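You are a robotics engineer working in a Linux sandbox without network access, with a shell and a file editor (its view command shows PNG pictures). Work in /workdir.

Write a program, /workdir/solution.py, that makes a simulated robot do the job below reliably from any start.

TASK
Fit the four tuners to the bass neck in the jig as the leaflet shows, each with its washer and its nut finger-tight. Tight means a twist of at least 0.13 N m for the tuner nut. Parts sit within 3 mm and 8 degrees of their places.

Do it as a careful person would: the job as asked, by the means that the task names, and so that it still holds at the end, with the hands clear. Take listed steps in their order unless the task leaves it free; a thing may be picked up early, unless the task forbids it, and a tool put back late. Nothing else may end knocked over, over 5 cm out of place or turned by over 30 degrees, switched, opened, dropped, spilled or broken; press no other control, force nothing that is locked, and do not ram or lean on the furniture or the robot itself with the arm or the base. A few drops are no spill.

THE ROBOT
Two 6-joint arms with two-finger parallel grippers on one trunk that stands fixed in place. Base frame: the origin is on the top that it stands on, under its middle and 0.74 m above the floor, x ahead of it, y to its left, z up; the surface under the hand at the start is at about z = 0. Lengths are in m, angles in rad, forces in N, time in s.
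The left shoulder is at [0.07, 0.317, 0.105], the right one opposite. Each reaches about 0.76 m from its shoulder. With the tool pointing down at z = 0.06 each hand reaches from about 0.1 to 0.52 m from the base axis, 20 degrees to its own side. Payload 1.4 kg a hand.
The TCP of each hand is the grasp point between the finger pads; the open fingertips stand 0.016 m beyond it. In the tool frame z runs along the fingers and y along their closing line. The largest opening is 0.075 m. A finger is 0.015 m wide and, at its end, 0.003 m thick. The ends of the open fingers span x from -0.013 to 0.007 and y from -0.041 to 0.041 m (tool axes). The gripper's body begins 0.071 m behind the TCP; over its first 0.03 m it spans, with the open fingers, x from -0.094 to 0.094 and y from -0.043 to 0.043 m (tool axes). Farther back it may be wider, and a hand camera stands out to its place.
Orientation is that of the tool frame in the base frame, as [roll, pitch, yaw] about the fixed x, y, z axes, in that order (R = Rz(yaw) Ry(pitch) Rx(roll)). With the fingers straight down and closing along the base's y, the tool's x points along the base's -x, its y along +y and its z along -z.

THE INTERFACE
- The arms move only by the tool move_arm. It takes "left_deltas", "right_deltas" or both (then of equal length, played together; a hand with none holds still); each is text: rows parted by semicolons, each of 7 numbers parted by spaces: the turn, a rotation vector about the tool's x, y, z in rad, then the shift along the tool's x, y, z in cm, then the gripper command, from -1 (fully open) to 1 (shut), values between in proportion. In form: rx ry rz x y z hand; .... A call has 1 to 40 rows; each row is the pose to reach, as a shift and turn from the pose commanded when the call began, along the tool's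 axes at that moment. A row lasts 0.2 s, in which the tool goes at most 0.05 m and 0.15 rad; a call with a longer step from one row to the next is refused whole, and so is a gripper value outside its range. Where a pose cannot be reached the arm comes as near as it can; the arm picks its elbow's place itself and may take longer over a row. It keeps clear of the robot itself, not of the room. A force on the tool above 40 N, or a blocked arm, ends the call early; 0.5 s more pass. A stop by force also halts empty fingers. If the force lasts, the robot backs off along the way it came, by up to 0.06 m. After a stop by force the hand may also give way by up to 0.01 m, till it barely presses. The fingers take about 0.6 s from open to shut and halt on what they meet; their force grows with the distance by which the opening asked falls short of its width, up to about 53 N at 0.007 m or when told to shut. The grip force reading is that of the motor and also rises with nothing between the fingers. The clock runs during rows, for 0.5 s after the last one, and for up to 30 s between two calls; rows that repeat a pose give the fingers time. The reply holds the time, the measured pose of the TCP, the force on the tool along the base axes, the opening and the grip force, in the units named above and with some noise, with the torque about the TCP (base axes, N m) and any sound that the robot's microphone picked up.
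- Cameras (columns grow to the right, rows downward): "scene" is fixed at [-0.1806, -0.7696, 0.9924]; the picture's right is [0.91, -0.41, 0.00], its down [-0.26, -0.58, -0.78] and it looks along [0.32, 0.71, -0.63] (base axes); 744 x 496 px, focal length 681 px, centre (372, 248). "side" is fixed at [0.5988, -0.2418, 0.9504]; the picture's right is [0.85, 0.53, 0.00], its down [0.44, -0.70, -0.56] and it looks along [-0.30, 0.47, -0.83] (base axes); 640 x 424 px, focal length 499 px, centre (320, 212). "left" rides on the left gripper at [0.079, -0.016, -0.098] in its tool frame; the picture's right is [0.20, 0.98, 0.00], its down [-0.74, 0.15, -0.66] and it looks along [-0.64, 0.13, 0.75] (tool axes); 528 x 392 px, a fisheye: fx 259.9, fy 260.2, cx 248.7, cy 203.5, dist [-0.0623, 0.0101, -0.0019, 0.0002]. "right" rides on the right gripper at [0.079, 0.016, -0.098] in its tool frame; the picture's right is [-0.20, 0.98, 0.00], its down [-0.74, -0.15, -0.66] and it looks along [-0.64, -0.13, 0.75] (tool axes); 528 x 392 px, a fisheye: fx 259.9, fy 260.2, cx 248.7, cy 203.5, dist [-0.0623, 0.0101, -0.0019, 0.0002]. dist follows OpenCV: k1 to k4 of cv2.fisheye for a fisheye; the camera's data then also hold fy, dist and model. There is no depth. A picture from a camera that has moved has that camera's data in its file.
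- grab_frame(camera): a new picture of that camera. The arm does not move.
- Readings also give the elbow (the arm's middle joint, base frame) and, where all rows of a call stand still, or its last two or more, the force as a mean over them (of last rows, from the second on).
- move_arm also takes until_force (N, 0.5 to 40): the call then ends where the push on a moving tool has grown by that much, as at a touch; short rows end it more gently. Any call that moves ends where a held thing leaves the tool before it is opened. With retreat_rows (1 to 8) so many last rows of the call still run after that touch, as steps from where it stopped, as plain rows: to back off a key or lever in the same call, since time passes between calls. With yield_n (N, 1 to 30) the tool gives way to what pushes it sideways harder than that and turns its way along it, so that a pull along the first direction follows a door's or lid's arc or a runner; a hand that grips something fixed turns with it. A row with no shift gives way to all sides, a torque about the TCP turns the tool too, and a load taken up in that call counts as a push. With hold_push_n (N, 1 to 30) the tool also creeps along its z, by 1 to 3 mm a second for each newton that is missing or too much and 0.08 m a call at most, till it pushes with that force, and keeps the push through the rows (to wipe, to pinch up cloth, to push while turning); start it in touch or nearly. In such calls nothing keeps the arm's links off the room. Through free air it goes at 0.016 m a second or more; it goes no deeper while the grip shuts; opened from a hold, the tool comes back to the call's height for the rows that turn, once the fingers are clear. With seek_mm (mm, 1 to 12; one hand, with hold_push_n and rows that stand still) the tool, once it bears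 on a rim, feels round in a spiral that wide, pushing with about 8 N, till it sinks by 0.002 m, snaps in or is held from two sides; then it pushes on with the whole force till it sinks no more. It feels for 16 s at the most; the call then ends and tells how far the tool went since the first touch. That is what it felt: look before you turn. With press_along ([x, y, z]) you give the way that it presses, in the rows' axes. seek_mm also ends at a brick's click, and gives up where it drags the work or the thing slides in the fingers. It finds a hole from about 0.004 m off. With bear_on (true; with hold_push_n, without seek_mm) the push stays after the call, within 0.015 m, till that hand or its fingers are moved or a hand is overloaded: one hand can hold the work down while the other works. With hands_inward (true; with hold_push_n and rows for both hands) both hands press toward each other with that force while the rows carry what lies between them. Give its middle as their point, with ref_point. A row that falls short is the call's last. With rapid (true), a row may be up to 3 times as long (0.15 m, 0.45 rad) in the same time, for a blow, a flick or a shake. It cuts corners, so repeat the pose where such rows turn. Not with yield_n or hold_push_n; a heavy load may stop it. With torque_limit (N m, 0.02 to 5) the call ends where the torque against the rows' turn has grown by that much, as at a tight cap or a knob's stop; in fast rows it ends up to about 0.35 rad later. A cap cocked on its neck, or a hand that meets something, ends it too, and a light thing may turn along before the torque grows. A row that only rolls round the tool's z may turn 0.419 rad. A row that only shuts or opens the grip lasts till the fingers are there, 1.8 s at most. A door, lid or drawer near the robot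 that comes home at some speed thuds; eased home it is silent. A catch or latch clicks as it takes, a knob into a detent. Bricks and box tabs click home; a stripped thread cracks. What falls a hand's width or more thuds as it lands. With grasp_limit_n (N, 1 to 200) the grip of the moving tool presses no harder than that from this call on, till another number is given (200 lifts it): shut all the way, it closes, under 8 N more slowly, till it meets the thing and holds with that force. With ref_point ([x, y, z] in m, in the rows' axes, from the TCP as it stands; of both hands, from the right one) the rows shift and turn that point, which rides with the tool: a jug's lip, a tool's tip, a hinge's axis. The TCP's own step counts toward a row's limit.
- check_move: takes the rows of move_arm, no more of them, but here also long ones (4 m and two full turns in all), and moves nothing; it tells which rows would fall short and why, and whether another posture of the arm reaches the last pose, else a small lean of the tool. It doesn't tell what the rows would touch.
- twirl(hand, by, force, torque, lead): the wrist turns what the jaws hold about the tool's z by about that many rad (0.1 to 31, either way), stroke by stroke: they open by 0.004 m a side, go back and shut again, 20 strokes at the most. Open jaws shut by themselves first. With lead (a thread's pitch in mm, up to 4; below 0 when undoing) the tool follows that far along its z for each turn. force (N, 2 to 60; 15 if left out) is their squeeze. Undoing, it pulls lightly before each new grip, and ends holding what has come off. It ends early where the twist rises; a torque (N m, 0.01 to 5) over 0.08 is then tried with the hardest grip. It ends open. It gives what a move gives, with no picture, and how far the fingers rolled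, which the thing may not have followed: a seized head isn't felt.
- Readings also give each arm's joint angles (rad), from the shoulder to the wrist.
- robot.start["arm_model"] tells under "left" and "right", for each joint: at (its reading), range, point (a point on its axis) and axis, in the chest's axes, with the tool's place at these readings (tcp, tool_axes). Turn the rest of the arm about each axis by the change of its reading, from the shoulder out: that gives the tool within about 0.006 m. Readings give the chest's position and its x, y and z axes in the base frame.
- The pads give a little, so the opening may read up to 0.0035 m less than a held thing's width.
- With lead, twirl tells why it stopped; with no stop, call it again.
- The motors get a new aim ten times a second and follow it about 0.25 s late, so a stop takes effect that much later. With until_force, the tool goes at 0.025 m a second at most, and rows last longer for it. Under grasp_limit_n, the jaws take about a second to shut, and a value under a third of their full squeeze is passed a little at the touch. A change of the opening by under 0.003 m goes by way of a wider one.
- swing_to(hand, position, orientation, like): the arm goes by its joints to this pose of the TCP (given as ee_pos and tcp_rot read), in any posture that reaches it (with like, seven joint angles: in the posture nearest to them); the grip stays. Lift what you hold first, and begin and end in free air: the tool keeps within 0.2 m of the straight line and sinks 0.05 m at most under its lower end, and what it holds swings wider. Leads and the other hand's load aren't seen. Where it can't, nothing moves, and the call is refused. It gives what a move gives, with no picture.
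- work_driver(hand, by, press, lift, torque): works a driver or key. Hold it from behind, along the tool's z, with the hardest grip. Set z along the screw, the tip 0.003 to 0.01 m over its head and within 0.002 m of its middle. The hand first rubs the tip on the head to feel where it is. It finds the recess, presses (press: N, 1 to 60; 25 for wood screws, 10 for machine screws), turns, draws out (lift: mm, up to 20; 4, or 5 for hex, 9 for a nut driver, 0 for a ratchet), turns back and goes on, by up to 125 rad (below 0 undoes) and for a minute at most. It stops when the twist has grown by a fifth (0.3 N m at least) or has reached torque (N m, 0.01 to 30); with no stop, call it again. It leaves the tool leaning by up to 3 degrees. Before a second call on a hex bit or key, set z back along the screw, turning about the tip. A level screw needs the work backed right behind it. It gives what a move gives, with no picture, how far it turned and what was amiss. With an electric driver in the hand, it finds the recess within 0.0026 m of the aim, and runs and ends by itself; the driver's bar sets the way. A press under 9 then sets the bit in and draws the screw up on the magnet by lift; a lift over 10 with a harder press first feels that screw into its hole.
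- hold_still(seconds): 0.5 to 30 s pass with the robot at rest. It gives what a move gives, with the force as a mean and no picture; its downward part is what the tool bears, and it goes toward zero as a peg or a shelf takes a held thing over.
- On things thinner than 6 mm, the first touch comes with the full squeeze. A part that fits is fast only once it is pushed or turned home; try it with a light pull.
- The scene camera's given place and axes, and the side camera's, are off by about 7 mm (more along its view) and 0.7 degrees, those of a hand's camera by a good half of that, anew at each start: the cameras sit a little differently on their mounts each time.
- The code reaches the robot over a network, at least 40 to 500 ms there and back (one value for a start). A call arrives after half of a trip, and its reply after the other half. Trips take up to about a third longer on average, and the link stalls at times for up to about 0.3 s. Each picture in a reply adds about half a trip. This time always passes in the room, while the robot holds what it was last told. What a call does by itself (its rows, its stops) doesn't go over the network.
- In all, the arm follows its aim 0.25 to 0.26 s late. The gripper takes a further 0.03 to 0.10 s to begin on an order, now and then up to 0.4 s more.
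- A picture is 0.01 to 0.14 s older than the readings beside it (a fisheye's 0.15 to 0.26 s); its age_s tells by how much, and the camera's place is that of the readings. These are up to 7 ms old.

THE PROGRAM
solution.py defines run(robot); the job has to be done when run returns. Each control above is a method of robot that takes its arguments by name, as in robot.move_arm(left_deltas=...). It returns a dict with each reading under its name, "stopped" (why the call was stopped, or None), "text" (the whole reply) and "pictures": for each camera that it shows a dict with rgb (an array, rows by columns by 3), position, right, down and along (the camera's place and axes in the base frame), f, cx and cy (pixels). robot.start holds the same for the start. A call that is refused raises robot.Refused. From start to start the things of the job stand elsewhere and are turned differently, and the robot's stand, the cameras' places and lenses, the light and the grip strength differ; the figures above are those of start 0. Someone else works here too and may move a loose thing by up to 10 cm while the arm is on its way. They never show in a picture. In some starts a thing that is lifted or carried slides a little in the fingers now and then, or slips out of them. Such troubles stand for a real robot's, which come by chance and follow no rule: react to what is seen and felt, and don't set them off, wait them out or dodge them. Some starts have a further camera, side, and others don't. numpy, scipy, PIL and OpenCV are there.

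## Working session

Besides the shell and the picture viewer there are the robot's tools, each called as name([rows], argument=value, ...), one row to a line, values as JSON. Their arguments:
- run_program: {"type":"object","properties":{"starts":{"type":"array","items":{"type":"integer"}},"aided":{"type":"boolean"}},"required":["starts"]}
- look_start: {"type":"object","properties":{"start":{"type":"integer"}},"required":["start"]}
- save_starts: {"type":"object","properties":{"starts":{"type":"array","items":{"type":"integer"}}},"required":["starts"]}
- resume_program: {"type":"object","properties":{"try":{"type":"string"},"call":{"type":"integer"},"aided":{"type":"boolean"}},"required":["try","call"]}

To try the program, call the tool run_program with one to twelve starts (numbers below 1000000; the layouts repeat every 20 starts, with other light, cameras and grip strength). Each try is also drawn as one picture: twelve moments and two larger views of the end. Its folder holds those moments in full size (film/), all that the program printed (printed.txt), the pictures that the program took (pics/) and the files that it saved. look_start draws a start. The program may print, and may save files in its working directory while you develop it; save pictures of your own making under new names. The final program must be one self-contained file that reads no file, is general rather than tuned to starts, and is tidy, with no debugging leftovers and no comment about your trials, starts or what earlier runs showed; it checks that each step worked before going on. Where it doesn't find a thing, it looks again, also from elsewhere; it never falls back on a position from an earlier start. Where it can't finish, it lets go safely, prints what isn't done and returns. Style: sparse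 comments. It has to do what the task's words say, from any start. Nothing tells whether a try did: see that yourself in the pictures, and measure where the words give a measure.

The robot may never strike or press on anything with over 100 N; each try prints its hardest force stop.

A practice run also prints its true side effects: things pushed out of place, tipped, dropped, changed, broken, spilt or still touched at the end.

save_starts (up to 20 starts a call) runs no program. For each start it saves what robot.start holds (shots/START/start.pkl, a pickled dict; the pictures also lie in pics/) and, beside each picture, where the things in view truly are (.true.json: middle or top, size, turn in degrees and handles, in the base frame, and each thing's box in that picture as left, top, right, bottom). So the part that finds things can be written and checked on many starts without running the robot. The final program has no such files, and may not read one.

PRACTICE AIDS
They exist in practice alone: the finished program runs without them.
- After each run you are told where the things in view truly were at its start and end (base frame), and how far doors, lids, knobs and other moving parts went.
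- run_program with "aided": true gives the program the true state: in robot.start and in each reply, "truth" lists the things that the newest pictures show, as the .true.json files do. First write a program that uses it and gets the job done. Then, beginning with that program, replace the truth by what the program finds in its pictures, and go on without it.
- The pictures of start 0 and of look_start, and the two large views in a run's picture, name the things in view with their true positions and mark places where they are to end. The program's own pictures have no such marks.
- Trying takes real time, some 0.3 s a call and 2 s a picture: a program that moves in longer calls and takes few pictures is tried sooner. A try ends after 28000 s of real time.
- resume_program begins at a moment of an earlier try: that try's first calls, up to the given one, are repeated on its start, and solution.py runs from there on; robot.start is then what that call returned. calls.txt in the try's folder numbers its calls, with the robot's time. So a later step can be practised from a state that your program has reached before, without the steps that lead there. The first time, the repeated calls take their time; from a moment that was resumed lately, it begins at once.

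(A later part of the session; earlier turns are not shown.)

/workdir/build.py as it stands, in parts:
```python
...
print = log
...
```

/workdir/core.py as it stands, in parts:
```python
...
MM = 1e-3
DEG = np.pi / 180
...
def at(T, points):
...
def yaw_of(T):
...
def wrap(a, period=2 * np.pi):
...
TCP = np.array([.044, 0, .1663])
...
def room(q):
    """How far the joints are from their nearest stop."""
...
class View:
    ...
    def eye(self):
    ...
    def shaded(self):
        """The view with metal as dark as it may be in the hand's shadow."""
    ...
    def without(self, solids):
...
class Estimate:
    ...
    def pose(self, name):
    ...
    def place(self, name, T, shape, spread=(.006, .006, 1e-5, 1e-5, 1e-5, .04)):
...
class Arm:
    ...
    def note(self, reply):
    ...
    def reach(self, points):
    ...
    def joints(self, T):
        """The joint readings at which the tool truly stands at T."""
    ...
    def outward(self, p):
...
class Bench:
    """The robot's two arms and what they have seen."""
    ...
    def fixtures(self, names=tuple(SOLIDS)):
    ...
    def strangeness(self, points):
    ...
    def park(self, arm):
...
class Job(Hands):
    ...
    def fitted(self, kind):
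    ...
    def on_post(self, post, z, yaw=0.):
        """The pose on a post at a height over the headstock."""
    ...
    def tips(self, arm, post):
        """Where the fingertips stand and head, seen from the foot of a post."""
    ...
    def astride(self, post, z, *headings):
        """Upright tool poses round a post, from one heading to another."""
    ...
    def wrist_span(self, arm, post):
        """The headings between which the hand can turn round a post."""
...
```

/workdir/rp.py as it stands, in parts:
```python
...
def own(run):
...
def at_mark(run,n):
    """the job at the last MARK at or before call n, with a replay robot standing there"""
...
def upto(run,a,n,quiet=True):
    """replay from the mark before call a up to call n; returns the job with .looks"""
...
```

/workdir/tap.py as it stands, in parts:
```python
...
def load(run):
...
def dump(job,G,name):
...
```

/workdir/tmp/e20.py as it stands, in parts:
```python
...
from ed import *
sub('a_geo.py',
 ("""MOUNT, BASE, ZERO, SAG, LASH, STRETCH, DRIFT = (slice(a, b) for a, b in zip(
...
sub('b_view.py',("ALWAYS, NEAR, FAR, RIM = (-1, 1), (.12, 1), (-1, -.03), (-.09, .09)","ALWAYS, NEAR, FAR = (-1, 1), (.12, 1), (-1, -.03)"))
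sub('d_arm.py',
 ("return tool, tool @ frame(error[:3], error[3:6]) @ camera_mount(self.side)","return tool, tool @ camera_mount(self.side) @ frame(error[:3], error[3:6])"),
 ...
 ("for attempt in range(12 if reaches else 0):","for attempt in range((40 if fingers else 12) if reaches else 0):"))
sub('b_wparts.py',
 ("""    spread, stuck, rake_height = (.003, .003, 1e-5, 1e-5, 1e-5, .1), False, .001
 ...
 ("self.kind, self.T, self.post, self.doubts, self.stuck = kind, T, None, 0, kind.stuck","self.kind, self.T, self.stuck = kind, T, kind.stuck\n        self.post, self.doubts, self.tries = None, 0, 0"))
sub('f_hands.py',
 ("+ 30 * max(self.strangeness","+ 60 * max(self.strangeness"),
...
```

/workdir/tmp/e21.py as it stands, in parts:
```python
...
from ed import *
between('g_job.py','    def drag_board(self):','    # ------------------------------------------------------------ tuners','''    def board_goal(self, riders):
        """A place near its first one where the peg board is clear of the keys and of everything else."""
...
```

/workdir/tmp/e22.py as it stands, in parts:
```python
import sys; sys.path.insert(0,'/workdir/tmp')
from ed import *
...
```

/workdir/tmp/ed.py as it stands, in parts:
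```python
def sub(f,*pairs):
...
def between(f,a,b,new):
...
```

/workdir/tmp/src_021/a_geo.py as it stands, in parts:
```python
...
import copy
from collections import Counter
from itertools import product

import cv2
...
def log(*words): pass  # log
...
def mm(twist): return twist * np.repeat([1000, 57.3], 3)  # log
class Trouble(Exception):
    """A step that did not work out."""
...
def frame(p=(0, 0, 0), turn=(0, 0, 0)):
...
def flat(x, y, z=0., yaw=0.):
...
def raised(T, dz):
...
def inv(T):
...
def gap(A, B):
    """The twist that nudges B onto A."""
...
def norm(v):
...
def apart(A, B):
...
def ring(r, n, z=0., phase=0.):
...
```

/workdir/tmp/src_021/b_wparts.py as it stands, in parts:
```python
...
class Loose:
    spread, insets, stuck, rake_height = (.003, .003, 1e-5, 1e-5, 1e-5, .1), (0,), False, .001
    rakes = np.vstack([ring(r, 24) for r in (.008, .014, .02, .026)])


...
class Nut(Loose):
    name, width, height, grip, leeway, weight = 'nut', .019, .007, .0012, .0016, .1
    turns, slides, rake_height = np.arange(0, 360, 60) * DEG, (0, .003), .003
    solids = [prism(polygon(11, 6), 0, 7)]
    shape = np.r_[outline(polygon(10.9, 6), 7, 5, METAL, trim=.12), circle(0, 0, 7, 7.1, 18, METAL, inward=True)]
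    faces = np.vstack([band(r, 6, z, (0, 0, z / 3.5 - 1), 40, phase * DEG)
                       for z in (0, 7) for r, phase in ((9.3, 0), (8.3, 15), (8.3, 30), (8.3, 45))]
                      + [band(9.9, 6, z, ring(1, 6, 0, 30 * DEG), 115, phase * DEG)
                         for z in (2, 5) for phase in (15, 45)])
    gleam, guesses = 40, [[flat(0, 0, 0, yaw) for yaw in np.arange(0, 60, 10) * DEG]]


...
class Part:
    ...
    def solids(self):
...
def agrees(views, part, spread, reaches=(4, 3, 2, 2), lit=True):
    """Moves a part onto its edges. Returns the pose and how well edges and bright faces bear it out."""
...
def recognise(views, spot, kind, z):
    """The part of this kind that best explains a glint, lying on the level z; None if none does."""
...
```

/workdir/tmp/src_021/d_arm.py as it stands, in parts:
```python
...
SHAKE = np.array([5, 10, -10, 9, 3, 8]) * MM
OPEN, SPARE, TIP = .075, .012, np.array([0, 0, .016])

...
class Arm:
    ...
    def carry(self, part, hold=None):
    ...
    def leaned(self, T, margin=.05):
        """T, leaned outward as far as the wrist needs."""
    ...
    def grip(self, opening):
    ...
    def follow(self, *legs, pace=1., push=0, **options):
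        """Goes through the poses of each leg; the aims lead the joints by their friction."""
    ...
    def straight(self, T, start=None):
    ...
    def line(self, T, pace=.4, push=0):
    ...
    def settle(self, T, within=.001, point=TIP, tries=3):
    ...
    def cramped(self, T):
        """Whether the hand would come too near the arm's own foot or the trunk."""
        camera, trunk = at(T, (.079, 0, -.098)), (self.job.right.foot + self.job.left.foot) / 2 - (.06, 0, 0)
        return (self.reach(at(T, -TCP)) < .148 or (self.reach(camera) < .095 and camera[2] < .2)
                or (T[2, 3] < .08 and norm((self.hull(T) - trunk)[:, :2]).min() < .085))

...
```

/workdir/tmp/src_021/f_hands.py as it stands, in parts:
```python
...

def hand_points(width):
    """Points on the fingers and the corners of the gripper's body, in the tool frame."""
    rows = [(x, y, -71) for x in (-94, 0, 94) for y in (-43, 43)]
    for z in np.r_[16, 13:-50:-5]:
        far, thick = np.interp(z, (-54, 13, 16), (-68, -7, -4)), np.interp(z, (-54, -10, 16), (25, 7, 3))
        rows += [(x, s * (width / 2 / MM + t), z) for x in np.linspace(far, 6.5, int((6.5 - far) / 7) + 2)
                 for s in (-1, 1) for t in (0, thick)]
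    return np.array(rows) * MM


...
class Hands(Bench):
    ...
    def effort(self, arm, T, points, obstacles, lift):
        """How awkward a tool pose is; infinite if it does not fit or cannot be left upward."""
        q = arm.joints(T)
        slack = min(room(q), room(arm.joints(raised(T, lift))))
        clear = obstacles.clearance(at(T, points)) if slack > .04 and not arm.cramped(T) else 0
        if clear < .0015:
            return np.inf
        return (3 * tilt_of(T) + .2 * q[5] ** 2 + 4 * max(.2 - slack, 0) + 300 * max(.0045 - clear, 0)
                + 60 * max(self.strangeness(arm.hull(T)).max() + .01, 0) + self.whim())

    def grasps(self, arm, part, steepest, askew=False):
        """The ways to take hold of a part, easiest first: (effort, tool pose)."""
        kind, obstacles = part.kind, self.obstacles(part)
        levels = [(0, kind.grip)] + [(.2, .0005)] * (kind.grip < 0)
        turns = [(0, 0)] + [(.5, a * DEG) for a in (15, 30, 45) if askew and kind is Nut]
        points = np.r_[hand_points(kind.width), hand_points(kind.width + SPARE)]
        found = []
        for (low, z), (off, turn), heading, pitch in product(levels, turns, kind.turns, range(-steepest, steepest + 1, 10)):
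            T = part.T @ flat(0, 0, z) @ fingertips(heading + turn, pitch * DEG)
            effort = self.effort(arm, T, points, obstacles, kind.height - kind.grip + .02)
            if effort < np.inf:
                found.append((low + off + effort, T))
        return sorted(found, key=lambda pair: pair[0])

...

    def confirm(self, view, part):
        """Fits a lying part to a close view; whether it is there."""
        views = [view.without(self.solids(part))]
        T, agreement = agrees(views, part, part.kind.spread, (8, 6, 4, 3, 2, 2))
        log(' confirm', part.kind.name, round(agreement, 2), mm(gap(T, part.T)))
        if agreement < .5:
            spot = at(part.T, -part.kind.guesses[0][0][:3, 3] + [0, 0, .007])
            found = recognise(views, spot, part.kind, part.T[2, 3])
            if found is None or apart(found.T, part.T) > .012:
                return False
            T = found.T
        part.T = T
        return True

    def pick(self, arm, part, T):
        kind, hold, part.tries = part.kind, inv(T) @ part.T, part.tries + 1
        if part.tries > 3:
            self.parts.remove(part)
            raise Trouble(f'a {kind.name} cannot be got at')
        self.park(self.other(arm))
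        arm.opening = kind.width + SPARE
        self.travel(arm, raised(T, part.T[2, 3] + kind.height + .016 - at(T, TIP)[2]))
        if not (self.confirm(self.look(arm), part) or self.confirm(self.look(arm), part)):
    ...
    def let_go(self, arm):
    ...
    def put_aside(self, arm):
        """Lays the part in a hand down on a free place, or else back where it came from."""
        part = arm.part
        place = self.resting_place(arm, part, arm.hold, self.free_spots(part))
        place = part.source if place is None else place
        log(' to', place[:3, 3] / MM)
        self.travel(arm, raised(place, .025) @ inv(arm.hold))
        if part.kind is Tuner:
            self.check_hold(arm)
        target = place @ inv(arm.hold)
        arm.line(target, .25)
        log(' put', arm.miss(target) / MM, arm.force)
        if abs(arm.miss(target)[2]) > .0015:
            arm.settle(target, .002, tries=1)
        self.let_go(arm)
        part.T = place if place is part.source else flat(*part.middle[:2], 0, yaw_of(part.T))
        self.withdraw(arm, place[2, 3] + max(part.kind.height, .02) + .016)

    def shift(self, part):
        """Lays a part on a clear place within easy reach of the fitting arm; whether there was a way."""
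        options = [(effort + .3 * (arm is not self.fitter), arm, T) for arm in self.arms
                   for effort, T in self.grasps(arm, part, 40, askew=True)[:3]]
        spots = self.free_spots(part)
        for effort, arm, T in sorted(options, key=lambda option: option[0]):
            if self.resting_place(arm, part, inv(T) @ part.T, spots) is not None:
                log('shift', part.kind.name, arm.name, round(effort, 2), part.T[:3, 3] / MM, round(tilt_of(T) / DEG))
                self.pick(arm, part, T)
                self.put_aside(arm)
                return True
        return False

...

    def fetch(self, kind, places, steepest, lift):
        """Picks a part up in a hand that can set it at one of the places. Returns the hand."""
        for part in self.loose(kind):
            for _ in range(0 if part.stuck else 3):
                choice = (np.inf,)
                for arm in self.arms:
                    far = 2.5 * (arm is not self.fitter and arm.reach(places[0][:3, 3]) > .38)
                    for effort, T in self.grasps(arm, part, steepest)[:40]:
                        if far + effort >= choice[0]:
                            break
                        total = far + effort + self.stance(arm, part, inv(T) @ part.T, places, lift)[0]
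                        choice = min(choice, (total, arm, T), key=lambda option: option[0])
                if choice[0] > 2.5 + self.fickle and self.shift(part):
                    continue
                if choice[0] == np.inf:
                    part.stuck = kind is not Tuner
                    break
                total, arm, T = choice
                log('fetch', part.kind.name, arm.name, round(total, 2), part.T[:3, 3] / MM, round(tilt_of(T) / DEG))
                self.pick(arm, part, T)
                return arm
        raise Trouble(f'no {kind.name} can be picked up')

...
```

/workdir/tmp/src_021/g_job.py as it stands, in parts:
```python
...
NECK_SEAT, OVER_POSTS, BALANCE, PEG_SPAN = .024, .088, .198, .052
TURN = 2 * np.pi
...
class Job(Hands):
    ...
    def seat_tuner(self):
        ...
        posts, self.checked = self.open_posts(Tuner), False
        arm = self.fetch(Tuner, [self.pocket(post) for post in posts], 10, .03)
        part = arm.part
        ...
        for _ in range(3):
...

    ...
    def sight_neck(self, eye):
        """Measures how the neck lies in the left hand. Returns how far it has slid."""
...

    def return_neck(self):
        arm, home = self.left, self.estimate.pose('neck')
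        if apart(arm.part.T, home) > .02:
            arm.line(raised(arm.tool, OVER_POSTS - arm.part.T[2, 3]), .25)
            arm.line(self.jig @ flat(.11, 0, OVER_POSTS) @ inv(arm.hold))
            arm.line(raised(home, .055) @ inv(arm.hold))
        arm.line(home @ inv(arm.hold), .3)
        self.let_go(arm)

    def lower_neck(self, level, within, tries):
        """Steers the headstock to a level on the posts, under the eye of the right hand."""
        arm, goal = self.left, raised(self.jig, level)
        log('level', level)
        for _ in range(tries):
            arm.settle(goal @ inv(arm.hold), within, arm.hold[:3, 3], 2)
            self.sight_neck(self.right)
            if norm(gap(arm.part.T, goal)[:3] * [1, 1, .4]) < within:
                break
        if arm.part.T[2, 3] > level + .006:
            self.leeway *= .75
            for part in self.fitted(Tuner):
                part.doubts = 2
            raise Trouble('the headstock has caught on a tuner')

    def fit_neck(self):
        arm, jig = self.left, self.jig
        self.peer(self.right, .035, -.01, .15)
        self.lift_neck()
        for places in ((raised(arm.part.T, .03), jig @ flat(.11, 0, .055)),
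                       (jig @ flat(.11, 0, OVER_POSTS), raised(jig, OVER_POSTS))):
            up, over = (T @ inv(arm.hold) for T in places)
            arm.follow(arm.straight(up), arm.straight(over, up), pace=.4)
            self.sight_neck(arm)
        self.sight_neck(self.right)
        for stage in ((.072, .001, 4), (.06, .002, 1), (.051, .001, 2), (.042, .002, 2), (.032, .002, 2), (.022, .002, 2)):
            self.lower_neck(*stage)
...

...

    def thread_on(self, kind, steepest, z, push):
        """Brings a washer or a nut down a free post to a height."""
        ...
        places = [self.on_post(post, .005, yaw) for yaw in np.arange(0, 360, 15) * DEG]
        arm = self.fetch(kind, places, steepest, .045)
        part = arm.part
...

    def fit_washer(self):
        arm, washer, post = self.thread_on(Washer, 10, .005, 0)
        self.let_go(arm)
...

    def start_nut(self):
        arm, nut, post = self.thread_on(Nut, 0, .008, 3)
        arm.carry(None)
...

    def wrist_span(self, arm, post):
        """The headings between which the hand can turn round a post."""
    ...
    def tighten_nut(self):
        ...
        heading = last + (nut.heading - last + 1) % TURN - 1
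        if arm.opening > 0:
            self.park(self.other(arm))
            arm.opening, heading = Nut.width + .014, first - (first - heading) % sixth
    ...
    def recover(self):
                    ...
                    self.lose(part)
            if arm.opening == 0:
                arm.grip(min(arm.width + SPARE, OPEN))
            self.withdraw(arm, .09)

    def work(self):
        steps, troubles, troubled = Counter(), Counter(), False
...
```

```bash
cd /workdir; for s in 41 42 43 44 45 48 52 59; do echo == $s $(awk '/level 0.051/{p=1} /MARK fit_neck|Trouble/{if(p){exit}} p' runs/021_start$s/log.txt | grep -E "level|neck right" | sed -E 's/.*level (.*)/|\1/; s/.*on jig \[ *([^ ]+) +([^ ]+) +([^ ]+) .*/(\1,\2,\3)/' | tr '\n' ' '); done
```

```text
== 41 |0.051 (-0.9,0.5,49.2) (-0.9,0.8,48.6) |0.042 (-0.9,-0.,44.4) |0.032 (-0.4,-0.7,32.7) |0.022 (0.5,-1.7,26.4) (0.4,-1.5,26.6)
== 42 |0.051 (-0.7,0.4,49.7) |0.042 (-0.7,0.,42.4) |0.032 (-0.8,-0.3,31.5) |0.022 (-0.4,-1.4,26.8) (-0.2,-1.5,26.8)
== 43 |0.051 (0.2,0.4,50.1) |0.042 (0.,-0.9,47.3) (-0.2,-0.4,42.1) |0.032 (-0.,-1.,33.7) |0.022 (0.1,-1.4,26.6) (0.2,-1.4,26.4)
== 44 |0.051 (-0.6,-0.,50.8) |0.042 (-0.1,-1.,47.8) (-0.2,-1.1,47.3) |0.032 (0.1,-0.5,31.7) |0.022 (-0.7,-0.9,27.5) (-0.4,-0.9,26.9)
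== 45 |0.051 (0.4,1.1,49.4) (0.5,1.5,49.7) |0.042 (0.,-0.8,42.3) |0.032 (-0.2,-0.6,30.7) |0.022 (0.3,-1.5,26.7) (0.6,-1.6,26.3)
== 48 |0.051 (-1.3,-0.5,51.5) (0.7,0.3,49.6) |0.042 (-0.5,-0.7,47.2) (-0.3,-0.1,44.3) |0.032 (0.1,0.2,32.7) |0.022 (0.,-1.3,26.5) (0.,-1.3,26.2)
== 52 |0.051 (-0.2,0.3,49.5) |0.042 (0.3,-1.6,48.8) (-1.1,0.1,39.8) |0.032 (-1.,0.4,31.1) |0.022 (-0.3,-1.2,26.) (-0.2,-1.2,26.1)
== 59 |0.051 (0.3,0.2,49.8) |0.042 (0.,-0.6,48.4) (0.,0.2,40.4) |0.032 (-0.3,0.8,29.) |0.022 (0.5,-0.9,27.1) (0.5,-0.9,27.)
```

```bash
cd /workdir; export OMP_NUM_THREADS=1 OPENBLAS_NUM_THREADS=1; awk '/MARK check_tuners/{p=1} p' runs/021_start47/log.txt | head -60 | cut -c1-170
```

```text
[206 450] MARK check_tuners
[208 453] look right {'neck', 'board', 'jig'}  [ 0.1  0.5  0.   0.  -0.   0.1]
[208 453] neck grasp -0.8726646259971648 [ -0.  204.8  21. ] 25.000000000000004
[210 459] look left {'neck', 'board', 'jig'}  [ 0.1 -0.4 -0.1 -0.  -0.1 -0. ]
[212 461] look left {'neck', 'board', 'jig'}  [-0.1  0.  -0.   0.  -0.  -0. ]
[214 466]  settle [ 0.4  1.1 -1.4] [-0.6  3.6  0.3  1.2 -0.5  0. ]
[215 466] look left {'board'} {'neck'} [ 0.1 -0.   0.3 -0.  -0.   0. ]
[216 468]  grip 44.8 [-0.3 -0.6 -0.9] [ 1.3 -0.8  0. ]
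[218 470]  neck left 0.84 [ 0.1  0.6 -0.  -0.3  0.5  0. ] on jig [210.3 -45.2  21.4   0.1   0.8   1. ] [-2.1  0.7 -5. ]
[220 474]  neck left 0.8 [ 0.1 -0.  -0.  -0.   0.   0. ] on jig [108.3   3.   49.    0.6   1.1   0.1] [ 5.2 -3.6 -3.2]
[222 478]  neck left 0.82 [ 0.1  0.  -0.   0.  -0.   0. ] on jig [-0.1  3.4 83.6  0.8  0.6  0.1] [ 2.6 -1.7 -2.8]
[223 478]  neck right 0.85 [ 0.1  0.2 -0.4 -0.   0.1 -0. ] on jig [-0.1  3.5 83.4  0.7  0.7  0.1] [ 2.6 -1.7 -2.8]
[223 478] level 0.072
[224 482]  settle [ 0.7  2.8 -2.6] [-0.5  1.7  1.7  3.4  1.1  0.9]
[225 486]  settle [ 0.1  2.5 -3.4] [-0.7  2.6  1.3  6.8  1.9  1.1]
[226 486]  neck right 0.84 [-0.4 -0.1  0.5 -0.3 -0.   0. ] on jig [-0.3  2.3 70.1  0.3  0.3  0.2] [ 0.6 -0.3 -3.3]
[227 490]  settle [ 0.1  2.1 -3. ] [-0.9  3.2  1.5  9.3  2.3  1.8]
[228 494]  settle [ 1.2  1.3 -2.1] [-1.5  3.7  2.4  9.1  2.1  1.8]
[229 494]  neck right 0.81 [ 0.   4.2  0.4 -2.   0.4 -0. ] on jig [ 0.7  5.6 77.4 -1.9  0.4  0.2] [-0.2 -1.3 -4. ]
[230 498]  settle [ 1.2  1.3 -0.7] [-2.2  3.2  3.2  9.1  1.4  1.6]
[231 501]  settle [ 0.5 -0.7  0.5] [-1.8  3.6  1.9  8.9  1.2  1.8]
[232 501]  neck right 0.82 [ 0.3  0.1 -0.4 -0.1 -0.1  0.1] on jig [ 1.1 -0.6 72.4 -0.2 -0.1  0.1] [ 1.  -0.3 -2.7]
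[233 505]  settle [ 1.4  0.6 -1. ] [-1.9  3.9  1.7  8.9  1.6  2.5]
[234 509]  settle [ 1.4  1.1 -1.5] [-2.1  4.5  1.4  9.8  2.1  2.9]
[235 509]  neck right 0.83 [-0.7 -0.5 -0.1 -0.1  0.  -0.2] on jig [-0.1  0.7 70.8  0.1  0.1  0. ] [ 0.5 -0.7 -3. ]
[235 509] level 0.06
[236 513]  settle [-0.8 -0.1  0.7] [-1.5  3.3  1.8  9.4  1.6  2.5]
[237 513]  neck right 0.87 [ 0.4  0.3  0.2  0.1 -0.   0.1] on jig [ 0.   0.2 60.7 -0.  -0.1  0. ] [ 1.  -0.6 -2.7]
[237 513] level 0.051
[238 517]  settle [-0.  -1.   0.8] [-0.8  3.3  0.6  8.8  2.   2.3]
[239 521]  settle [ 0.2  0.5 -1.4] [-0.7  3.2  1.8  7.7  2.1  2.6]
[240 521]  neck right 0.88 [-0.2 -0.   0.1  0.   0.1  0. ] on jig [ 0.1  0.5 49.5  0.1  0.1  0.1] [ 1.8 -0.3 -3.4]
[240 521] level 0.042
[241 524]  settle [ 1.6 -1.1  5.8] [-1.5  1.  -1.6  9.4  0.5  1.5]
[242 528]  settle [ 0.1 -1.8  4.9] [-1.6 -0.6 -3.7  9.1 -1.7  0.3]
[243 528]  neck right 0.82 [ 0.1  0.1 -0.1 -0.4 -0.   0.1] on jig [ 0.8 -1.7 48.3 -1.1 -0.2 -0. ] [ 1.   0.2 -3. ]
[244 532]  settle [ 0.7 -0.9  2. ] [-2.1 -1.7 -2.6  6.5 -4.   0.9]
[245 532]  neck right 0.84 [-0.  -0.5  0.2 -1.2 -0.  -0.2] on jig [ 0.2 -1.2 48.2 -1.7  0.  -0. ] [ 0.7  0.2 -2.7]
[245 532] Trouble: the headstock has caught on a tuner.
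[247 538] Trouble: a place is out of reach.
[249 541] Trouble: a place is out of reach.
[251 544] Trouble: a place is out of reach.
[253 546] Trouble: a place is out of reach.
[255 549] Trouble: a place is out of reach.
[257 552] Trouble: a place is out of reach.
[259 555] Trouble: a place is out of reach.
[261 558] Trouble: a place is out of reach.
[263 561] Trouble: a place is out of reach.
[265 564] Trouble: a place is out of reach.
[267 567] Trouble: a place is out of reach.
[269 570] Trouble: a place is out of reach.
[271 573] Trouble: a place is out of reach.
[273 576] Trouble: a place is out of reach.
[275 579] Trouble: a place is out of reach.
[277 582] Trouble: a place is out of reach.
[279 585] Trouble: a place is out of reach.
[281 588] Trouble: a place is out of reach.
[283 591] Trouble: a place is out of reach.
[285 594] Trouble: a place is out of reach.
[287 597] Trouble: a place is out of reach.
```

```bash
cd /workdir; awk '/out of reach/{if(!p)print prev2"\n"prev; p=1} p&&n++<62{print} {prev2=prev; prev=$0}' runs/021_start44/log.txt | cut -c1-220
```

```text
[430 1074]  turn 0.43 [-0.6  0.7  7.9] [ 1.7 -0.9  1.7] 0.09 18.1
[432 1080] chest axes: [[1.0, 0.0, 0.0], [0.0, 1.0, 0.0], [0.0, 0.0, 1.0]] None [ 1.2 -0.1 -0.7]
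[432 1080] Trouble: the right arm stopped: out of reach.
[434 1083] MARK recover
[437 1089] look right {'board', 'neck'}  [-0.6  0.3  0.1  0.   0.1  0.2]
[442 1103]  turn 1.1 [-0.5  0.1  4.7] [1.1 0.6 0.7] 0.05 17.9
[444 1109] chest axes: [[1.0, 0.0, 0.0], [0.0, 1.0, 0.0], [0.0, 0.0, 1.0]] None [ 0.1 -0.5  0.2]
[444 1109] Trouble: the right arm stopped: out of reach.
[446 1113] MARK recover
[449 1119] look right {'board', 'neck'}  [-0.5  0.2  0.   0.   0.   0.2]
[454 1137]  turn 1.77 [-0.7  0.9  3.6] [1.3 0.5 1.7] 0.05 18.1
[456 1143] chest axes: [[1.0, 0.0, 0.0], [0.0, 1.0, 0.0], [0.0, 0.0, 1.0]] None [-0.1 -0.9 -1. ]
[456 1143] Trouble: the right arm stopped: out of reach.
[458 1146] MARK recover
[461 1152] look right {'board', 'neck'}  [-0.3  0.3  0.1  0.   0.   0.2]
[466 1167]  turn 2.43 [-0.2  0.   4.9] [0.7 2.  1.1] 0.07 17.9
[468 1173] chest axes: [[1.0, 0.0, 0.0], [0.0, 1.0, 0.0], [0.0, 0.0, 1.0]] None [-0.1 -0.5 -0.1]
[468 1173] Trouble: the right arm stopped: out of reach.
[470 1176] MARK recover
[473 1182] look right {'board', 'neck'}  [-0.1 -0.  -0.1 -0.   0.   0.1]
[478 1198]  turn 3.1 [-0.4  0.9  3.3] [0.7 1.4 0.3] 0.05 18.4
[480 1204] chest axes: [[1.0, 0.0, 0.0], [0.0, 1.0, 0.0], [0.0, 0.0, 1.0]] None [ 1.  -0.3 -0.7]
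[480 1204] Trouble: the right arm stopped: out of reach.
[482 1207] MARK recover
[485 1213] look right {'board', 'neck'}  [-0.4  0.2  0.1  0.   0.   0.2]
[490 1228]  turn 3.77 [-1.1  0.7  5.4] [1.2 0.7 1.9] 0.03 18.1
[492 1234] chest axes: [[1.0, 0.0, 0.0], [0.0, 1.0, 0.0], [0.0, 0.0, 1.0]] None [-0.2  0.6 -0.4]
[492 1234] Trouble: the right arm stopped: out of reach.
[494 1238] MARK recover
[497 1244] look right {'board', 'neck'}  [ 0.4 -0.1 -0.   0.  -0.  -0.2]
[502 1259]  turn 4.43 [-0.8  0.4  4.9] [2.5 0.2 0.5] 0.06 18.1
[504 1265] chest axes: [[1.0, 0.0, 0.0], [0.0, 1.0, 0.0], [0.0, 0.0, 1.0]] None [ 0.6 -0.4 -0.6]
[504 1265] Trouble: the right arm stopped: out of reach.
[506 1268] MARK recover
[509 1275] look right {'board', 'neck'}  [-0.4  0.2  0.   0.   0.   0.2]
[514 1290]  turn 5.1 [-0.6  0.7  5.4] [ 1.7  1.4 -0.1] 0.07 18.1
[516 1296] chest axes: [[1.0, 0.0, 0.0], [0.0, 1.0, 0.0], [0.0, 0.0, 1.0]] None [ 0.1  0.3 -1.4]
[516 1296] Trouble: the right arm stopped: out of reach.
[518 1299] MARK recover
[521 1306] look right {'board', 'neck'}  [-0.2  0.1  0.   0.   0.   0.1]
[526 1320]  turn 5.77 [-0.1  0.2  4.9] [ 1.1  1.1 -0.6] 0.05 18.0
[528 1326] chest axes: [[1.0, 0.0, 0.0], [0.0, 1.0, 0.0], [0.0, 0.0, 1.0]] None [ 0.3 -0.4 -0.3]
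[528 1326] Trouble: the right arm stopped: out of reach.
[530 1329] MARK recover
[533 1335] look right {'board', 'neck'}  [-0.3  0.2  0.1  0.   0.   0.1]
[538 1347] stopped in row 15 (right hand): the torque grew by the amount asked; the commanded pose is now the measured one stopped in row 15 (right hand): the torque grew by the amount asked; the commanded pose is now th
[538 1347]  turn 6.03 [-0.3  0.8  4.4] [-0.2  0.1  1.2] -0.03 17.8
[539 1348]  turn 6.04 [-0.3  1.1  4.5] [1.7 0.6 1.3] 0.11 17.8
[540 1350]  turn 6.06 [-0.1  1.1  4.5] [ 0.3  0.6 -0.7] 0.19 17.8
[541 1352]  turn 6.07 [-0.1  0.8  4.5] [ 0.2 -1.4 -0.8] 0.22 17.8
[542 1353]  turn 6.08 [-0.2  0.9  4.6] [-0.4 -0.8 -1. ] 0.17 17.8
[543 1354]  turn 6.09 [-0.1  1.   4.5] [-0.6 -1.   1. ] 0.25 17.8
[544 1356]  turn 6.1 [-0.1  0.8  4.5] [-0.4  0.3 -0.2] 0.29 17.8
[547 1360] MARK tighten_nut
[547 1360] fetch nut right 0.19 [284.4 -39.8  -0. ] 0
[550 1365] look right {'board'}  [-0.1 -0.1 -0.1 -0.   0.  -0. ]
[550 1365]  confirm nut 0.98 [0.1 0.6 0.  0.  0.  0.6]
[551 1368]  down [-0.7  1.7  1.3] [-1.2  0.3  1.6]
[552 1371]  settle [-0.1 -0.4  0.2] [-0.2  2.6  0.2  2.2 -0.6 -1.3]
[553 1372]  grip nut 18.0 [-0.3 -0.2  0.2] [ 0.8  0.5 -0.1]
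[555 1374] look right {'board'}  [ 0.1 -0.  -0.1  0.  -0.  -0. ]
[555 1374]  hold 0.6 [-0.2 -0.2  3.8 -0.1  1.9 -0.5] 18.0
[557 1378] look right {'board', 'neck'}  [ 0.  -0.2 -0.2 -0.1  0.   0. ]
[557 1378]  hold 0.49 [ 0.1 -0.4 -0.1 -0.  -1.7  0.3] 18.0
```

```bash
cd /workdir; export OMP_NUM_THREADS=1 OPENBLAS_NUM_THREADS=1; cat > tmp/ws.py <<'E'
import sys,re; sys.path.insert(0,'/workdir')
from rp import *
run='021_start44'; b=at_mark(run,436); arm=b.right; nut=next(n for n in b.fitted(Nut) if n.post not in b.tight); post=nut.post
P=b.on_post(post,0); out=arm.outward(P[:3,3])-yaw_of(P); print('reach',arm.reach(P[:3,3]),'out',out/DEG,'span',np.array(b.wrist_span(arm,post))/DEG-out/DEG)
n=0
for e in tap.load(run):
    if e[0]=='start' or isinstance(e[2],str): continue
    n+=1
    if 424<n<445 and e[0]!='grab_frame':
        arm.note(e[2]); arm.aim=arm.q; T=arm.tool
        print(n,e[0],round(wrap(yaw_of(b.tips(arm,post))-out)/DEG),'cam',round(arm.reach(at(T,(.079,0,-.098)))/MM),'z',round(T[2,3]/MM),'w',arm.width,[l for l in e[2]['text'].split('\n') if 'reach' in l])
for h in range(-120,121,10):
    T=b.astride(post,.005,out+h*DEG)[0]; print(h,round(room(arm.joints(T)),2),round(arm.reach(at(T,(.079,0,-.098)))/MM),round(arm.reach(at(T,(.079,.016,-.098)))/MM),round(arm.reach(at(T,-TCP))/MM),arm.joints(T)/DEG)
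E
python tmp/ws.py | cut -c1-330
```

```text
reach 0.1541529556462429 out 60.40449921147607 span [-127.  130.]
425 move_arm 30 cam 96 z 90 w 0.0181 []
426 move_arm 29 cam 95 z 73 w 0.0181 []
427 move_arm 30 cam 95 z 70 w 0.0181 []
428 move_arm 29 cam 96 z 63 w 0.0181 []
429 hold_still 29 cam 96 z 63 w 0.0181 []
430 move_arm -127 cam 211 z 63 w 0.0181 []
431 move_arm -127 cam 211 z 63 w 0.033 []
432 move_arm 8 cam 76 z 59 w 0.033 ["right hand out of reach, approached as far as the arm can: row 21 (row 21: the arm would meet the robot's body; short by 0.001 m and 0.157 rad)"]
433 move_arm 8 cam 75 z 107 w 0.033 []
434 hold_still 8 cam 75 z 107 w 0.033 []
435 swing_to 8 cam 75 z 107 w 0.033 []
436 move_arm 113 cam 198 z 95 w 0.033 []
438 move_arm 113 cam 200 z 59 w 0.033 []
439 move_arm 113 cam 200 z 59 w 0.033 []
440 move_arm 113 cam 199 z 60 w 0.033 []
441 move_arm 113 cam 199 z 60 w 0.0179 []
442 move_arm -127 cam 211 z 59 w 0.0179 []
443 move_arm -127 cam 211 z 59 w 0.0333 []
444 move_arm 7 cam 74 z 58 w 0.0333 ["right hand out of reach, approached as far as the arm can: row 20 (row 20: the arm would meet the robot's body; short by 0.001 m and 0.07 rad)"]
-120 0.22 205 216 138 [ 43.7 -30.1 141.7  69.2  87.7 105.6]
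-110 0.35 196 208 145 [ 43.3 -28.  140.7  68.2  87.7  95.1]
-100 0.36 185 198 153 [ 43.3 -26.  139.6  67.2  87.7  85.2]
-90 0.38 173 188 160 [ 43.9 -24.  138.5  66.3  87.7  75.8]
-80 0.39 161 176 168 [ 44.8 -22.2 137.5  65.6  87.7  66.7]
-70 0.4 147 163 174 [ 46.1 -20.5 136.4  64.9  87.6  58. ]
-60 0.41 134 150 180 [ 47.6 -19.  135.5  64.4  87.6  49.5]
-50 0.42 120 136 186 [ 49.3 -17.7 134.6  63.9  87.6  41.2]
-40 0.43 107 122 190 [ 51.2 -16.6 133.9  63.6  87.6  33.1]
-30 0.43 94 108 194 [ 53.2 -15.8 133.3  63.4  87.5  25.1]
-20 0.43 84 95 196 [ 55.3 -15.2 132.8  63.2  87.5  17.2]
-10 0.44 78 85 198 [ 57.5 -14.8 132.5  63.1  87.5   9.4]
0 0.44 75 77 198 [ 59.7 -14.7 132.5  63.   87.5   1.6]
10 0.44 78 74 198 [ 61.9 -14.8 132.5  63.1  87.4  -6.2]
20 0.43 84 75 196 [ 64.1 -15.2 132.8  63.2  87.4 -14. ]
30 0.43 94 82 194 [ 66.2 -15.9 133.3  63.4  87.4 -21.9]
40 0.43 106 92 190 [ 68.2 -16.7 133.8  63.6  87.3 -29.9]
50 0.42 120 104 186 [ 70.1 -17.8 134.6  64.   87.3 -38. ]
60 0.41 133 117 180 [ 71.8 -19.2 135.5  64.4  87.3 -46.3]
70 0.4 147 131 174 [ 73.3 -20.7 136.4  64.9  87.3 -54.8]
80 0.39 161 145 168 [ 74.5 -22.4 137.4  65.6  87.3 -63.6]
90 0.38 173 159 160 [ 75.4 -24.2 138.5  66.4  87.3 -72.7]
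100 0.36 185 172 153 [ 76.  -26.2 139.6  67.2  87.3 -82.2]
110 0.35 196 184 145 [ 76.  -28.2 140.6  68.2  87.3 -92.1]
120 0.27 205 195 138 [  75.5  -30.3  141.6   69.2   87.3 -102.6]
```

```bash
cd /workdir; export OMP_NUM_THREADS=1 OPENBLAS_NUM_THREADS=1; cat > tmp/e23.py <<'E'
import sys; sys.path.insert(0,'/workdir/tmp')
from ed import *
between('f_hands.py','    def confirm(self','    def pick(self','''    def confirm(self, view, part):
        """Fits a lying part to a close view; whether it is there."""
        view, reaches = view.without(self.solids(part)), (8, 6, 4, 3, 2, 2)
        T, agreement = agrees([view], part, part.kind.spread, reaches)
        log(' confirm', part.kind.name, round(agreement, 2), mm(gap(T, part.T)))
        if agreement < .5:
            T, agreement = agrees([view.shaded()], part, part.kind.spread, reaches, False)
            log(' shaded', round(agreement, 2), mm(gap(T, part.T)))
            if agreement < .7:
                spot = at(part.T, -part.kind.guesses[0][0][:3, 3] + [0, 0, .007])
                found = recognise([view], spot, part.kind, part.T[2, 3])
                if found is None or apart(found.T, part.T) > .012:
                    return False
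                T = found.T
        part.T = T
        return True

''')
sub('f_hands.py',
('''        if clear < .0015:
            return np.inf
''','''        if clear < .0015:
            return np.inf
        hull = arm.hull(T)
        strange = self.strangeness(hull)
        if (strange[abs(hull[:, 1]) > WALLS] > .01).any():
            return np.inf
'''),
('60 * max(self.strangeness(arm.hull(T)).max() + .01, 0)','60 * max(strange.max() + .01, 0)'),
('def grasps(self, arm, part, steepest, askew=False):','def grasps(self, arm, part, pitches, askew=False):'),
('range(-steepest, steepest + 1, 10)):','pitches):'),
('self.grasps(arm, part, 40, askew=True)','self.grasps(arm, part, range(-45, 46, 5), askew=True)'),
('def fetch(self, kind, places, steepest, lift):','def fetch(self, kind, places, lift):'),
('self.grasps(arm, part, steepest)[:40]','self.grasps(arm, part, kind.pitches)[:40]'),
('''def hand_points(width):''','''WALLS = .4  # this far to the side, strange ground is taken for a wall


def hand_points(width):'''))
sub('b_wparts.py',
("    rakes = np.vstack([ring(r, 24) for r in (.008, .014, .02, .026)])","    pitches, rakes = (-10, 0, 10), np.vstack([ring(r, 24) for r in (.008, .014, .02, .026)])"),
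("    turns, slides, rake_height = np.arange(0, 360, 60) * DEG, (0, .003), .003","    turns, pitches, slides, rake_height = np.arange(0, 360, 60) * DEG, (0,), (0, .003), .003"))
sub('g_job.py',
('for post in posts], 10, .03)','for post in posts], .03)'),
('def thread_on(self, kind, steepest, z, push):','def thread_on(self, kind, z, push):'),
('self.fetch(kind, places, steepest, .045)','self.fetch(kind, places, .045)'),
('self.thread_on(Washer, 10, .005, 0)','self.thread_on(Washer, .005, 0)'),
('self.thread_on(Nut, 0, .008, 3)','self.thread_on(Nut, .008, 3)'))
between('g_job.py','    def return_neck(self','    def fit_neck(self','''    def return_neck(self):
        arm, home, way = self.left, self.estimate.pose('neck'), []
        if apart(arm.part.T, self.jig) < .09:
            way += [raised(arm.part.T, OVER_POSTS - arm.part.T[2, 3]), self.jig @ flat(.11, 0, OVER_POSTS)]
        if apart(arm.part.T, home) > .02:
            way += [self.jig @ flat(.11, 0, .055), raised(home, .05)]
        for T in way + [home]:
            arm.line(arm.leaned(T @ inv(arm.hold), 0), .3)
        self.let_go(arm)

    def lower_neck(self, goal, within, tries):
        """Steers the headstock to a pose under the eye of the right hand; whether it got down that far."""
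        arm = self.left
        log('level', gap(inv(self.jig) @ goal, np.eye(4))[:3] / MM)
        for _ in range(tries):
            arm.settle(goal @ inv(arm.hold), within, arm.hold[:3, 3], 2)
            self.sight_neck(self.right)
            if norm(gap(arm.part.T, goal)[:3] * [1, 1, .4]) < within:
                break
        return arm.part.T[2, 3] < goal[2, 3] + .008

    def sink_neck(self, over, *levels):
        """Lines the headstock up over a step in the posts and takes it down, a little aside if it hangs."""
        for aside in np.r_[ring(0, 2), ring(.001, 4, 0, np.pi / 2)]:
            centre = self.jig @ frame(aside)
            self.lower_neck(raised(centre, over), .001, 3)
            if all(self.lower_neck(raised(centre, level), .002, 2) for level in levels):
                return
        self.leeway *= .75
        for part in self.fitted(Tuner):
            part.doubts = 2
        raise Trouble('the headstock has caught on a tuner')

''')
between('g_job.py','        for stage in ((.072','        self.let_go(arm)\n        self.estimate.place(\'neck\', raised(jig','''        self.sink_neck(.072, .057)
        self.sink_neck(.051, .042, .032, .022)
''')
between('g_job.py','    def wrist_span(self','        if arm.opening > 0:\n            self.park','''    def wrist_span(self, arm, post, heading):
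        """The headings between which the hand can turn round a post, from the given one."""
        ends = [heading] * 2
        for i, step in enumerate((-DEG, DEG)):
            for _ in range(270):
                T = self.astride(post, .005, ends[i] + 3 * step)[0]
                if room(arm.joints(T)) < .02 or arm.reach(at(T, CAMERA)) < .085:
                    break
                ends[i] += step
        return ends

    def tighten_nut(self):
        """Runs a nut down its thread in long strokes, then creeps on until it resists enough."""
        nut = next(nut for nut in self.fitted(Nut) if nut.post not in self.tight)
        arm, post, sixth, low, drags, creep = nut.arm, nut.post, TURN / 6, .0045, [.05], 0
        ahead = arm.outward(self.on_post(post, 0)[:3, 3]) - yaw_of(self.on_post(post, 0))
        heading = ahead + (1.1 + wrap(nut.heading - ahead - 1.1, sixth) if arm.opening > 0 else wrap(nut.heading - ahead))
        last, first = self.wrist_span(arm, post, heading)
''')
sub('d_arm.py',
("OPEN, SPARE, TIP = .075, .012, np.array([0, 0, .016])","OPEN, SPARE, TIP, CAMERA = .075, .012, np.array([0, 0, .016]), (.079, 0, -.098)"),
("at(T, (.079, 0, -.098))","at(T, CAMERA)"))
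sub('g_job.py',
('''            try:
                if arm.opening == 0:
                    arm.grip(OPEN)
                self.park(arm)
''','''            try:
                self.give_up(arm)
                self.park(arm)
'''),
('''    def work(self):''','''    def give_up(self, arm):
        """Lowers what a hand still holds until it rests, and lets go."""
        if arm.holds:
            with suppress(Stopped):
                arm.follow(arm.straight(raised(arm.tool, -arm.part.T[2, 3])), pace=.2, until_force=8)
        if arm.opening == 0:
            arm.carry(None)
            arm.grip(min(arm.width + SPARE, OPEN))

    def work(self):'''))
sub('a_geo.py',("from collections import Counter\n","from collections import Counter\nfrom contextlib import suppress\n"))
E
python tmp/e23.py; python build.py; python tmp/lint.py; grep -E "inspect|seek|MARK|parts|rake|Trouble" runs/021_start59/log.txt | cut -c1-200 | head -70
```

```text
undefined set()
attrs ['Refused', 'add', 'append', 'argmax', 'as_euler', 'as_matrix', 'as_rotvec', 'astype', 'default_rng', 'get', 'grab_frame', 'items', 'join', 'multivariate_normal', 'pop', 'ravel', 'remove', 'reshape', 'solve', 'sort', 'split', 'tolist', 'transpose', 'values']
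unused ['_', 'brown', 'rose', 'run', 'words']
undefined set()
attrs ['Refused', 'add', 'append', 'argmax', 'as_euler', 'as_matrix', 'as_rotvec', 'astype', 'default_rng', 'get', 'grab_frame', 'items', 'join', 'multivariate_normal', 'pop', 'ravel', 'remove', 'reshape', 'solve', 'sort', 'tolist', 'transpose', 'values']
unused ['_', 'brown', 'rose', 'run']
1919 lines; longest 129
[33 64] MARK survey
[33 64] parts W[322 -31  16] W[319   9  16] W[317  49  16] W[315  89  16] T[115 346  27] T[299 251  27] T[397 317  27] T[376 396  27] N[258 -63  13] N[288 174   4] N[172  -7   3]
[33 64] inspect [384.  28.  11.]
[39 78] inspect [226. 194.  11.]
[45 92] inspect [120. 394.  11.]
[51 105] inspect [610. 322.  11.]
[83 170] inspect [382.  28.  11.]
[89 189] inspect [226. 194.  11.]
[95 202] inspect [504. 234.  11.]
[101 218] inspect [118. 390.  11.]
[107 232] inspect [624. 324.  11.]
[113 249] inspect [618. 284.  11.]
[120 269] MARK seek
[120 269] parts W[322 -31  16] W[319   9  16] W[317  49  16] W[315  89  16] T[115 346  27] T[299 251  27] T[397 317  27] T[376 396  27] N[258 -63  13] N[288 174   4] N[172  -7   3]
[151 344] MARK seat_tuner
[151 344] inspect [382.  28.  11.]
[158 362] inspect [226. 194.  11.]
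[164 377] inspect [504. 234.  11.]
[170 393] inspect [118. 390.  11.]
[202 450] inspect [382.  28.  11.]
[208 466] inspect [226. 194.  11.]
[214 480] inspect [558. 266.  11.]
[220 496] inspect [414. 340.  11.]
[226 508] inspect [118. 402.  11.]
[232 523] inspect [392. 416.  11.]
[239 539] MARK seek
[239 539] parts W[322 -31  16] W[319   9  16] W[317  49  16] W[315  89  16] T[115 346  27] T[397 317  27] T[376 396  27] N[258 -63  13] N[288 174   4] N[172  -7   3]
[268 612] MARK seat_tuner
[268 612] inspect [382.  28.  11.]
[275 628] inspect [226. 194.  11.]
[281 641] inspect [558. 266.  11.]
[287 658] inspect [414. 340.  11.]
[319 718] inspect [382.  28.  11.]
[325 736] inspect [226. 194.  11.]
[331 749] inspect [ 254. -252.   11.]
[338 765] inspect [116. 396.  11.]
[345 782] inspect [612. 324.  11.]
[351 798] inspect [ 618. -210.   11.]
[359 820] MARK seek
[359 820] parts W[322 -31  16] W[319   9  16] W[317  49  16] W[315  89  16] T[115 346  27] T[376 396  27] N[258 -63  13] N[288 174   4] N[172  -7   3] W[ 51 204   1]
[390 897] MARK seat_tuner
[390 897] inspect [382.  28.  11.]
[397 913] inspect [226. 194.  11.]
[403 927] inspect [ 254. -252.   11.]
[410 942] inspect [116. 396.  11.]
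[443 1006] inspect [382.  28.  11.]
[449 1023] inspect [226. 194.  11.]
[455 1037] inspect [620. 284.  11.]
[461 1054] inspect [ 232. -294.   11.]
[469 1073] MARK seek
[469 1073] parts W[322 -31  16] W[319   9  16] W[317  49  16] W[315  89  16] T[376 396  27] N[258 -63  13] N[288 174   4] N[172  -7   3] W[ 51 204   1]
[500 1148] MARK seat_tuner
[500 1148] inspect [382.  28.  11.]
[507 1164] inspect [226. 194.  11.]
[513 1178] inspect [620. 284.  11.]
[519 1194] inspect [ 232. -294.   11.]
[551 1251] inspect [382.  28.  11.]
[557 1266] inspect [226. 194.  11.]
[563 1280] inspect [514.  98.  11.]
[569 1296] inspect [566. 268.  11.]
[575 1312] inspect [554. 264.  11.]
[581 1327] inspect [602. 284.  11.]
[588 1345] MARK seek
[588 1345] parts W[322 -31  16] W[319   9  16] W[317  49  16] W[315  89  16] N[258 -63  13] N[288 174   4] N[172  -7   3] W[ 51 204   1]
[601 1374] MARK tidy
[613 1400] MARK tidy
[619 1412] MARK check_tuners
[671 1527] MARK fit_neck
[671 1527] inspect [382.  28.  11.]
[679 1545] MARK seek
```

```bash
cd /workdir; export OMP_NUM_THREADS=1 OPENBLAS_NUM_THREADS=1; cat > tmp/lu.py <<'E'
import sys,re; sys.path.insert(0,'/workdir')
from rp import *
import pickle
out=[]
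for run,a,n in [('021_start59',33,119),('021_start59',151,238)]:
    own(run); A=core.Bench.admit; 
    def admit(self,views,spot,kinds):
        if len(kinds)==4:
            out.append((run,self.robot.n,spot,[(v.T,v.focal,v.centre,v.dist,v.layers[0][...,:3].astype('f2'),v.table.astype('f2'),v.wood.astype('f2'),v.clear) for v in views],self.fixtures(),self.solids()))
        return A(self,views,spot,kinds)
    core.Bench.admit=admit
    upto(run,a,n)
pickle.dump(out,open('tmp/lu.pkl','wb')); print([(o[1],(o[2]/MM).round()) for o in out])
E
python tmp/lu.py; grep -l inspect runs/0{17,19,21}_start*/log.txt
```

```text
[(39, array([384.,  28.,  11.])), (45, array([226., 194.,  11.])), (51, array([120., 394.,  11.])), (57, array([610., 322.,  11.])), (89, array([382.,  28.,  11.])), (95, array([226., 194.,  11.])), (101, array([504., 234.,  11.])), (107, array([118., 390.,  11.])), (113, array([624., 324.,  11.])), (158, array([382.,  28.,  11.])), (164, array([226., 194.,  11.])), (170, array([504., 234.,  11.])), (176, array([118., 390.,  11.])), (208, array([382.,  28.,  11.])), (214, array([226., 194.,  11.])), (220, array([558., 266.,  11.])), (226, array([414., 340.,  11.])), (232, array([118., 402.,  11.]))]
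runs/017_start20/log.txt
runs/017_start21/log.txt
runs/017_start23/log.txt
runs/017_start24/log.txt
runs/017_start26/log.txt
runs/019_start29/log.txt
runs/019_start32/log.txt
runs/019_start33/log.txt
runs/021_start41/log.txt
runs/021_start43/log.txt
runs/021_start59/log.txt
```

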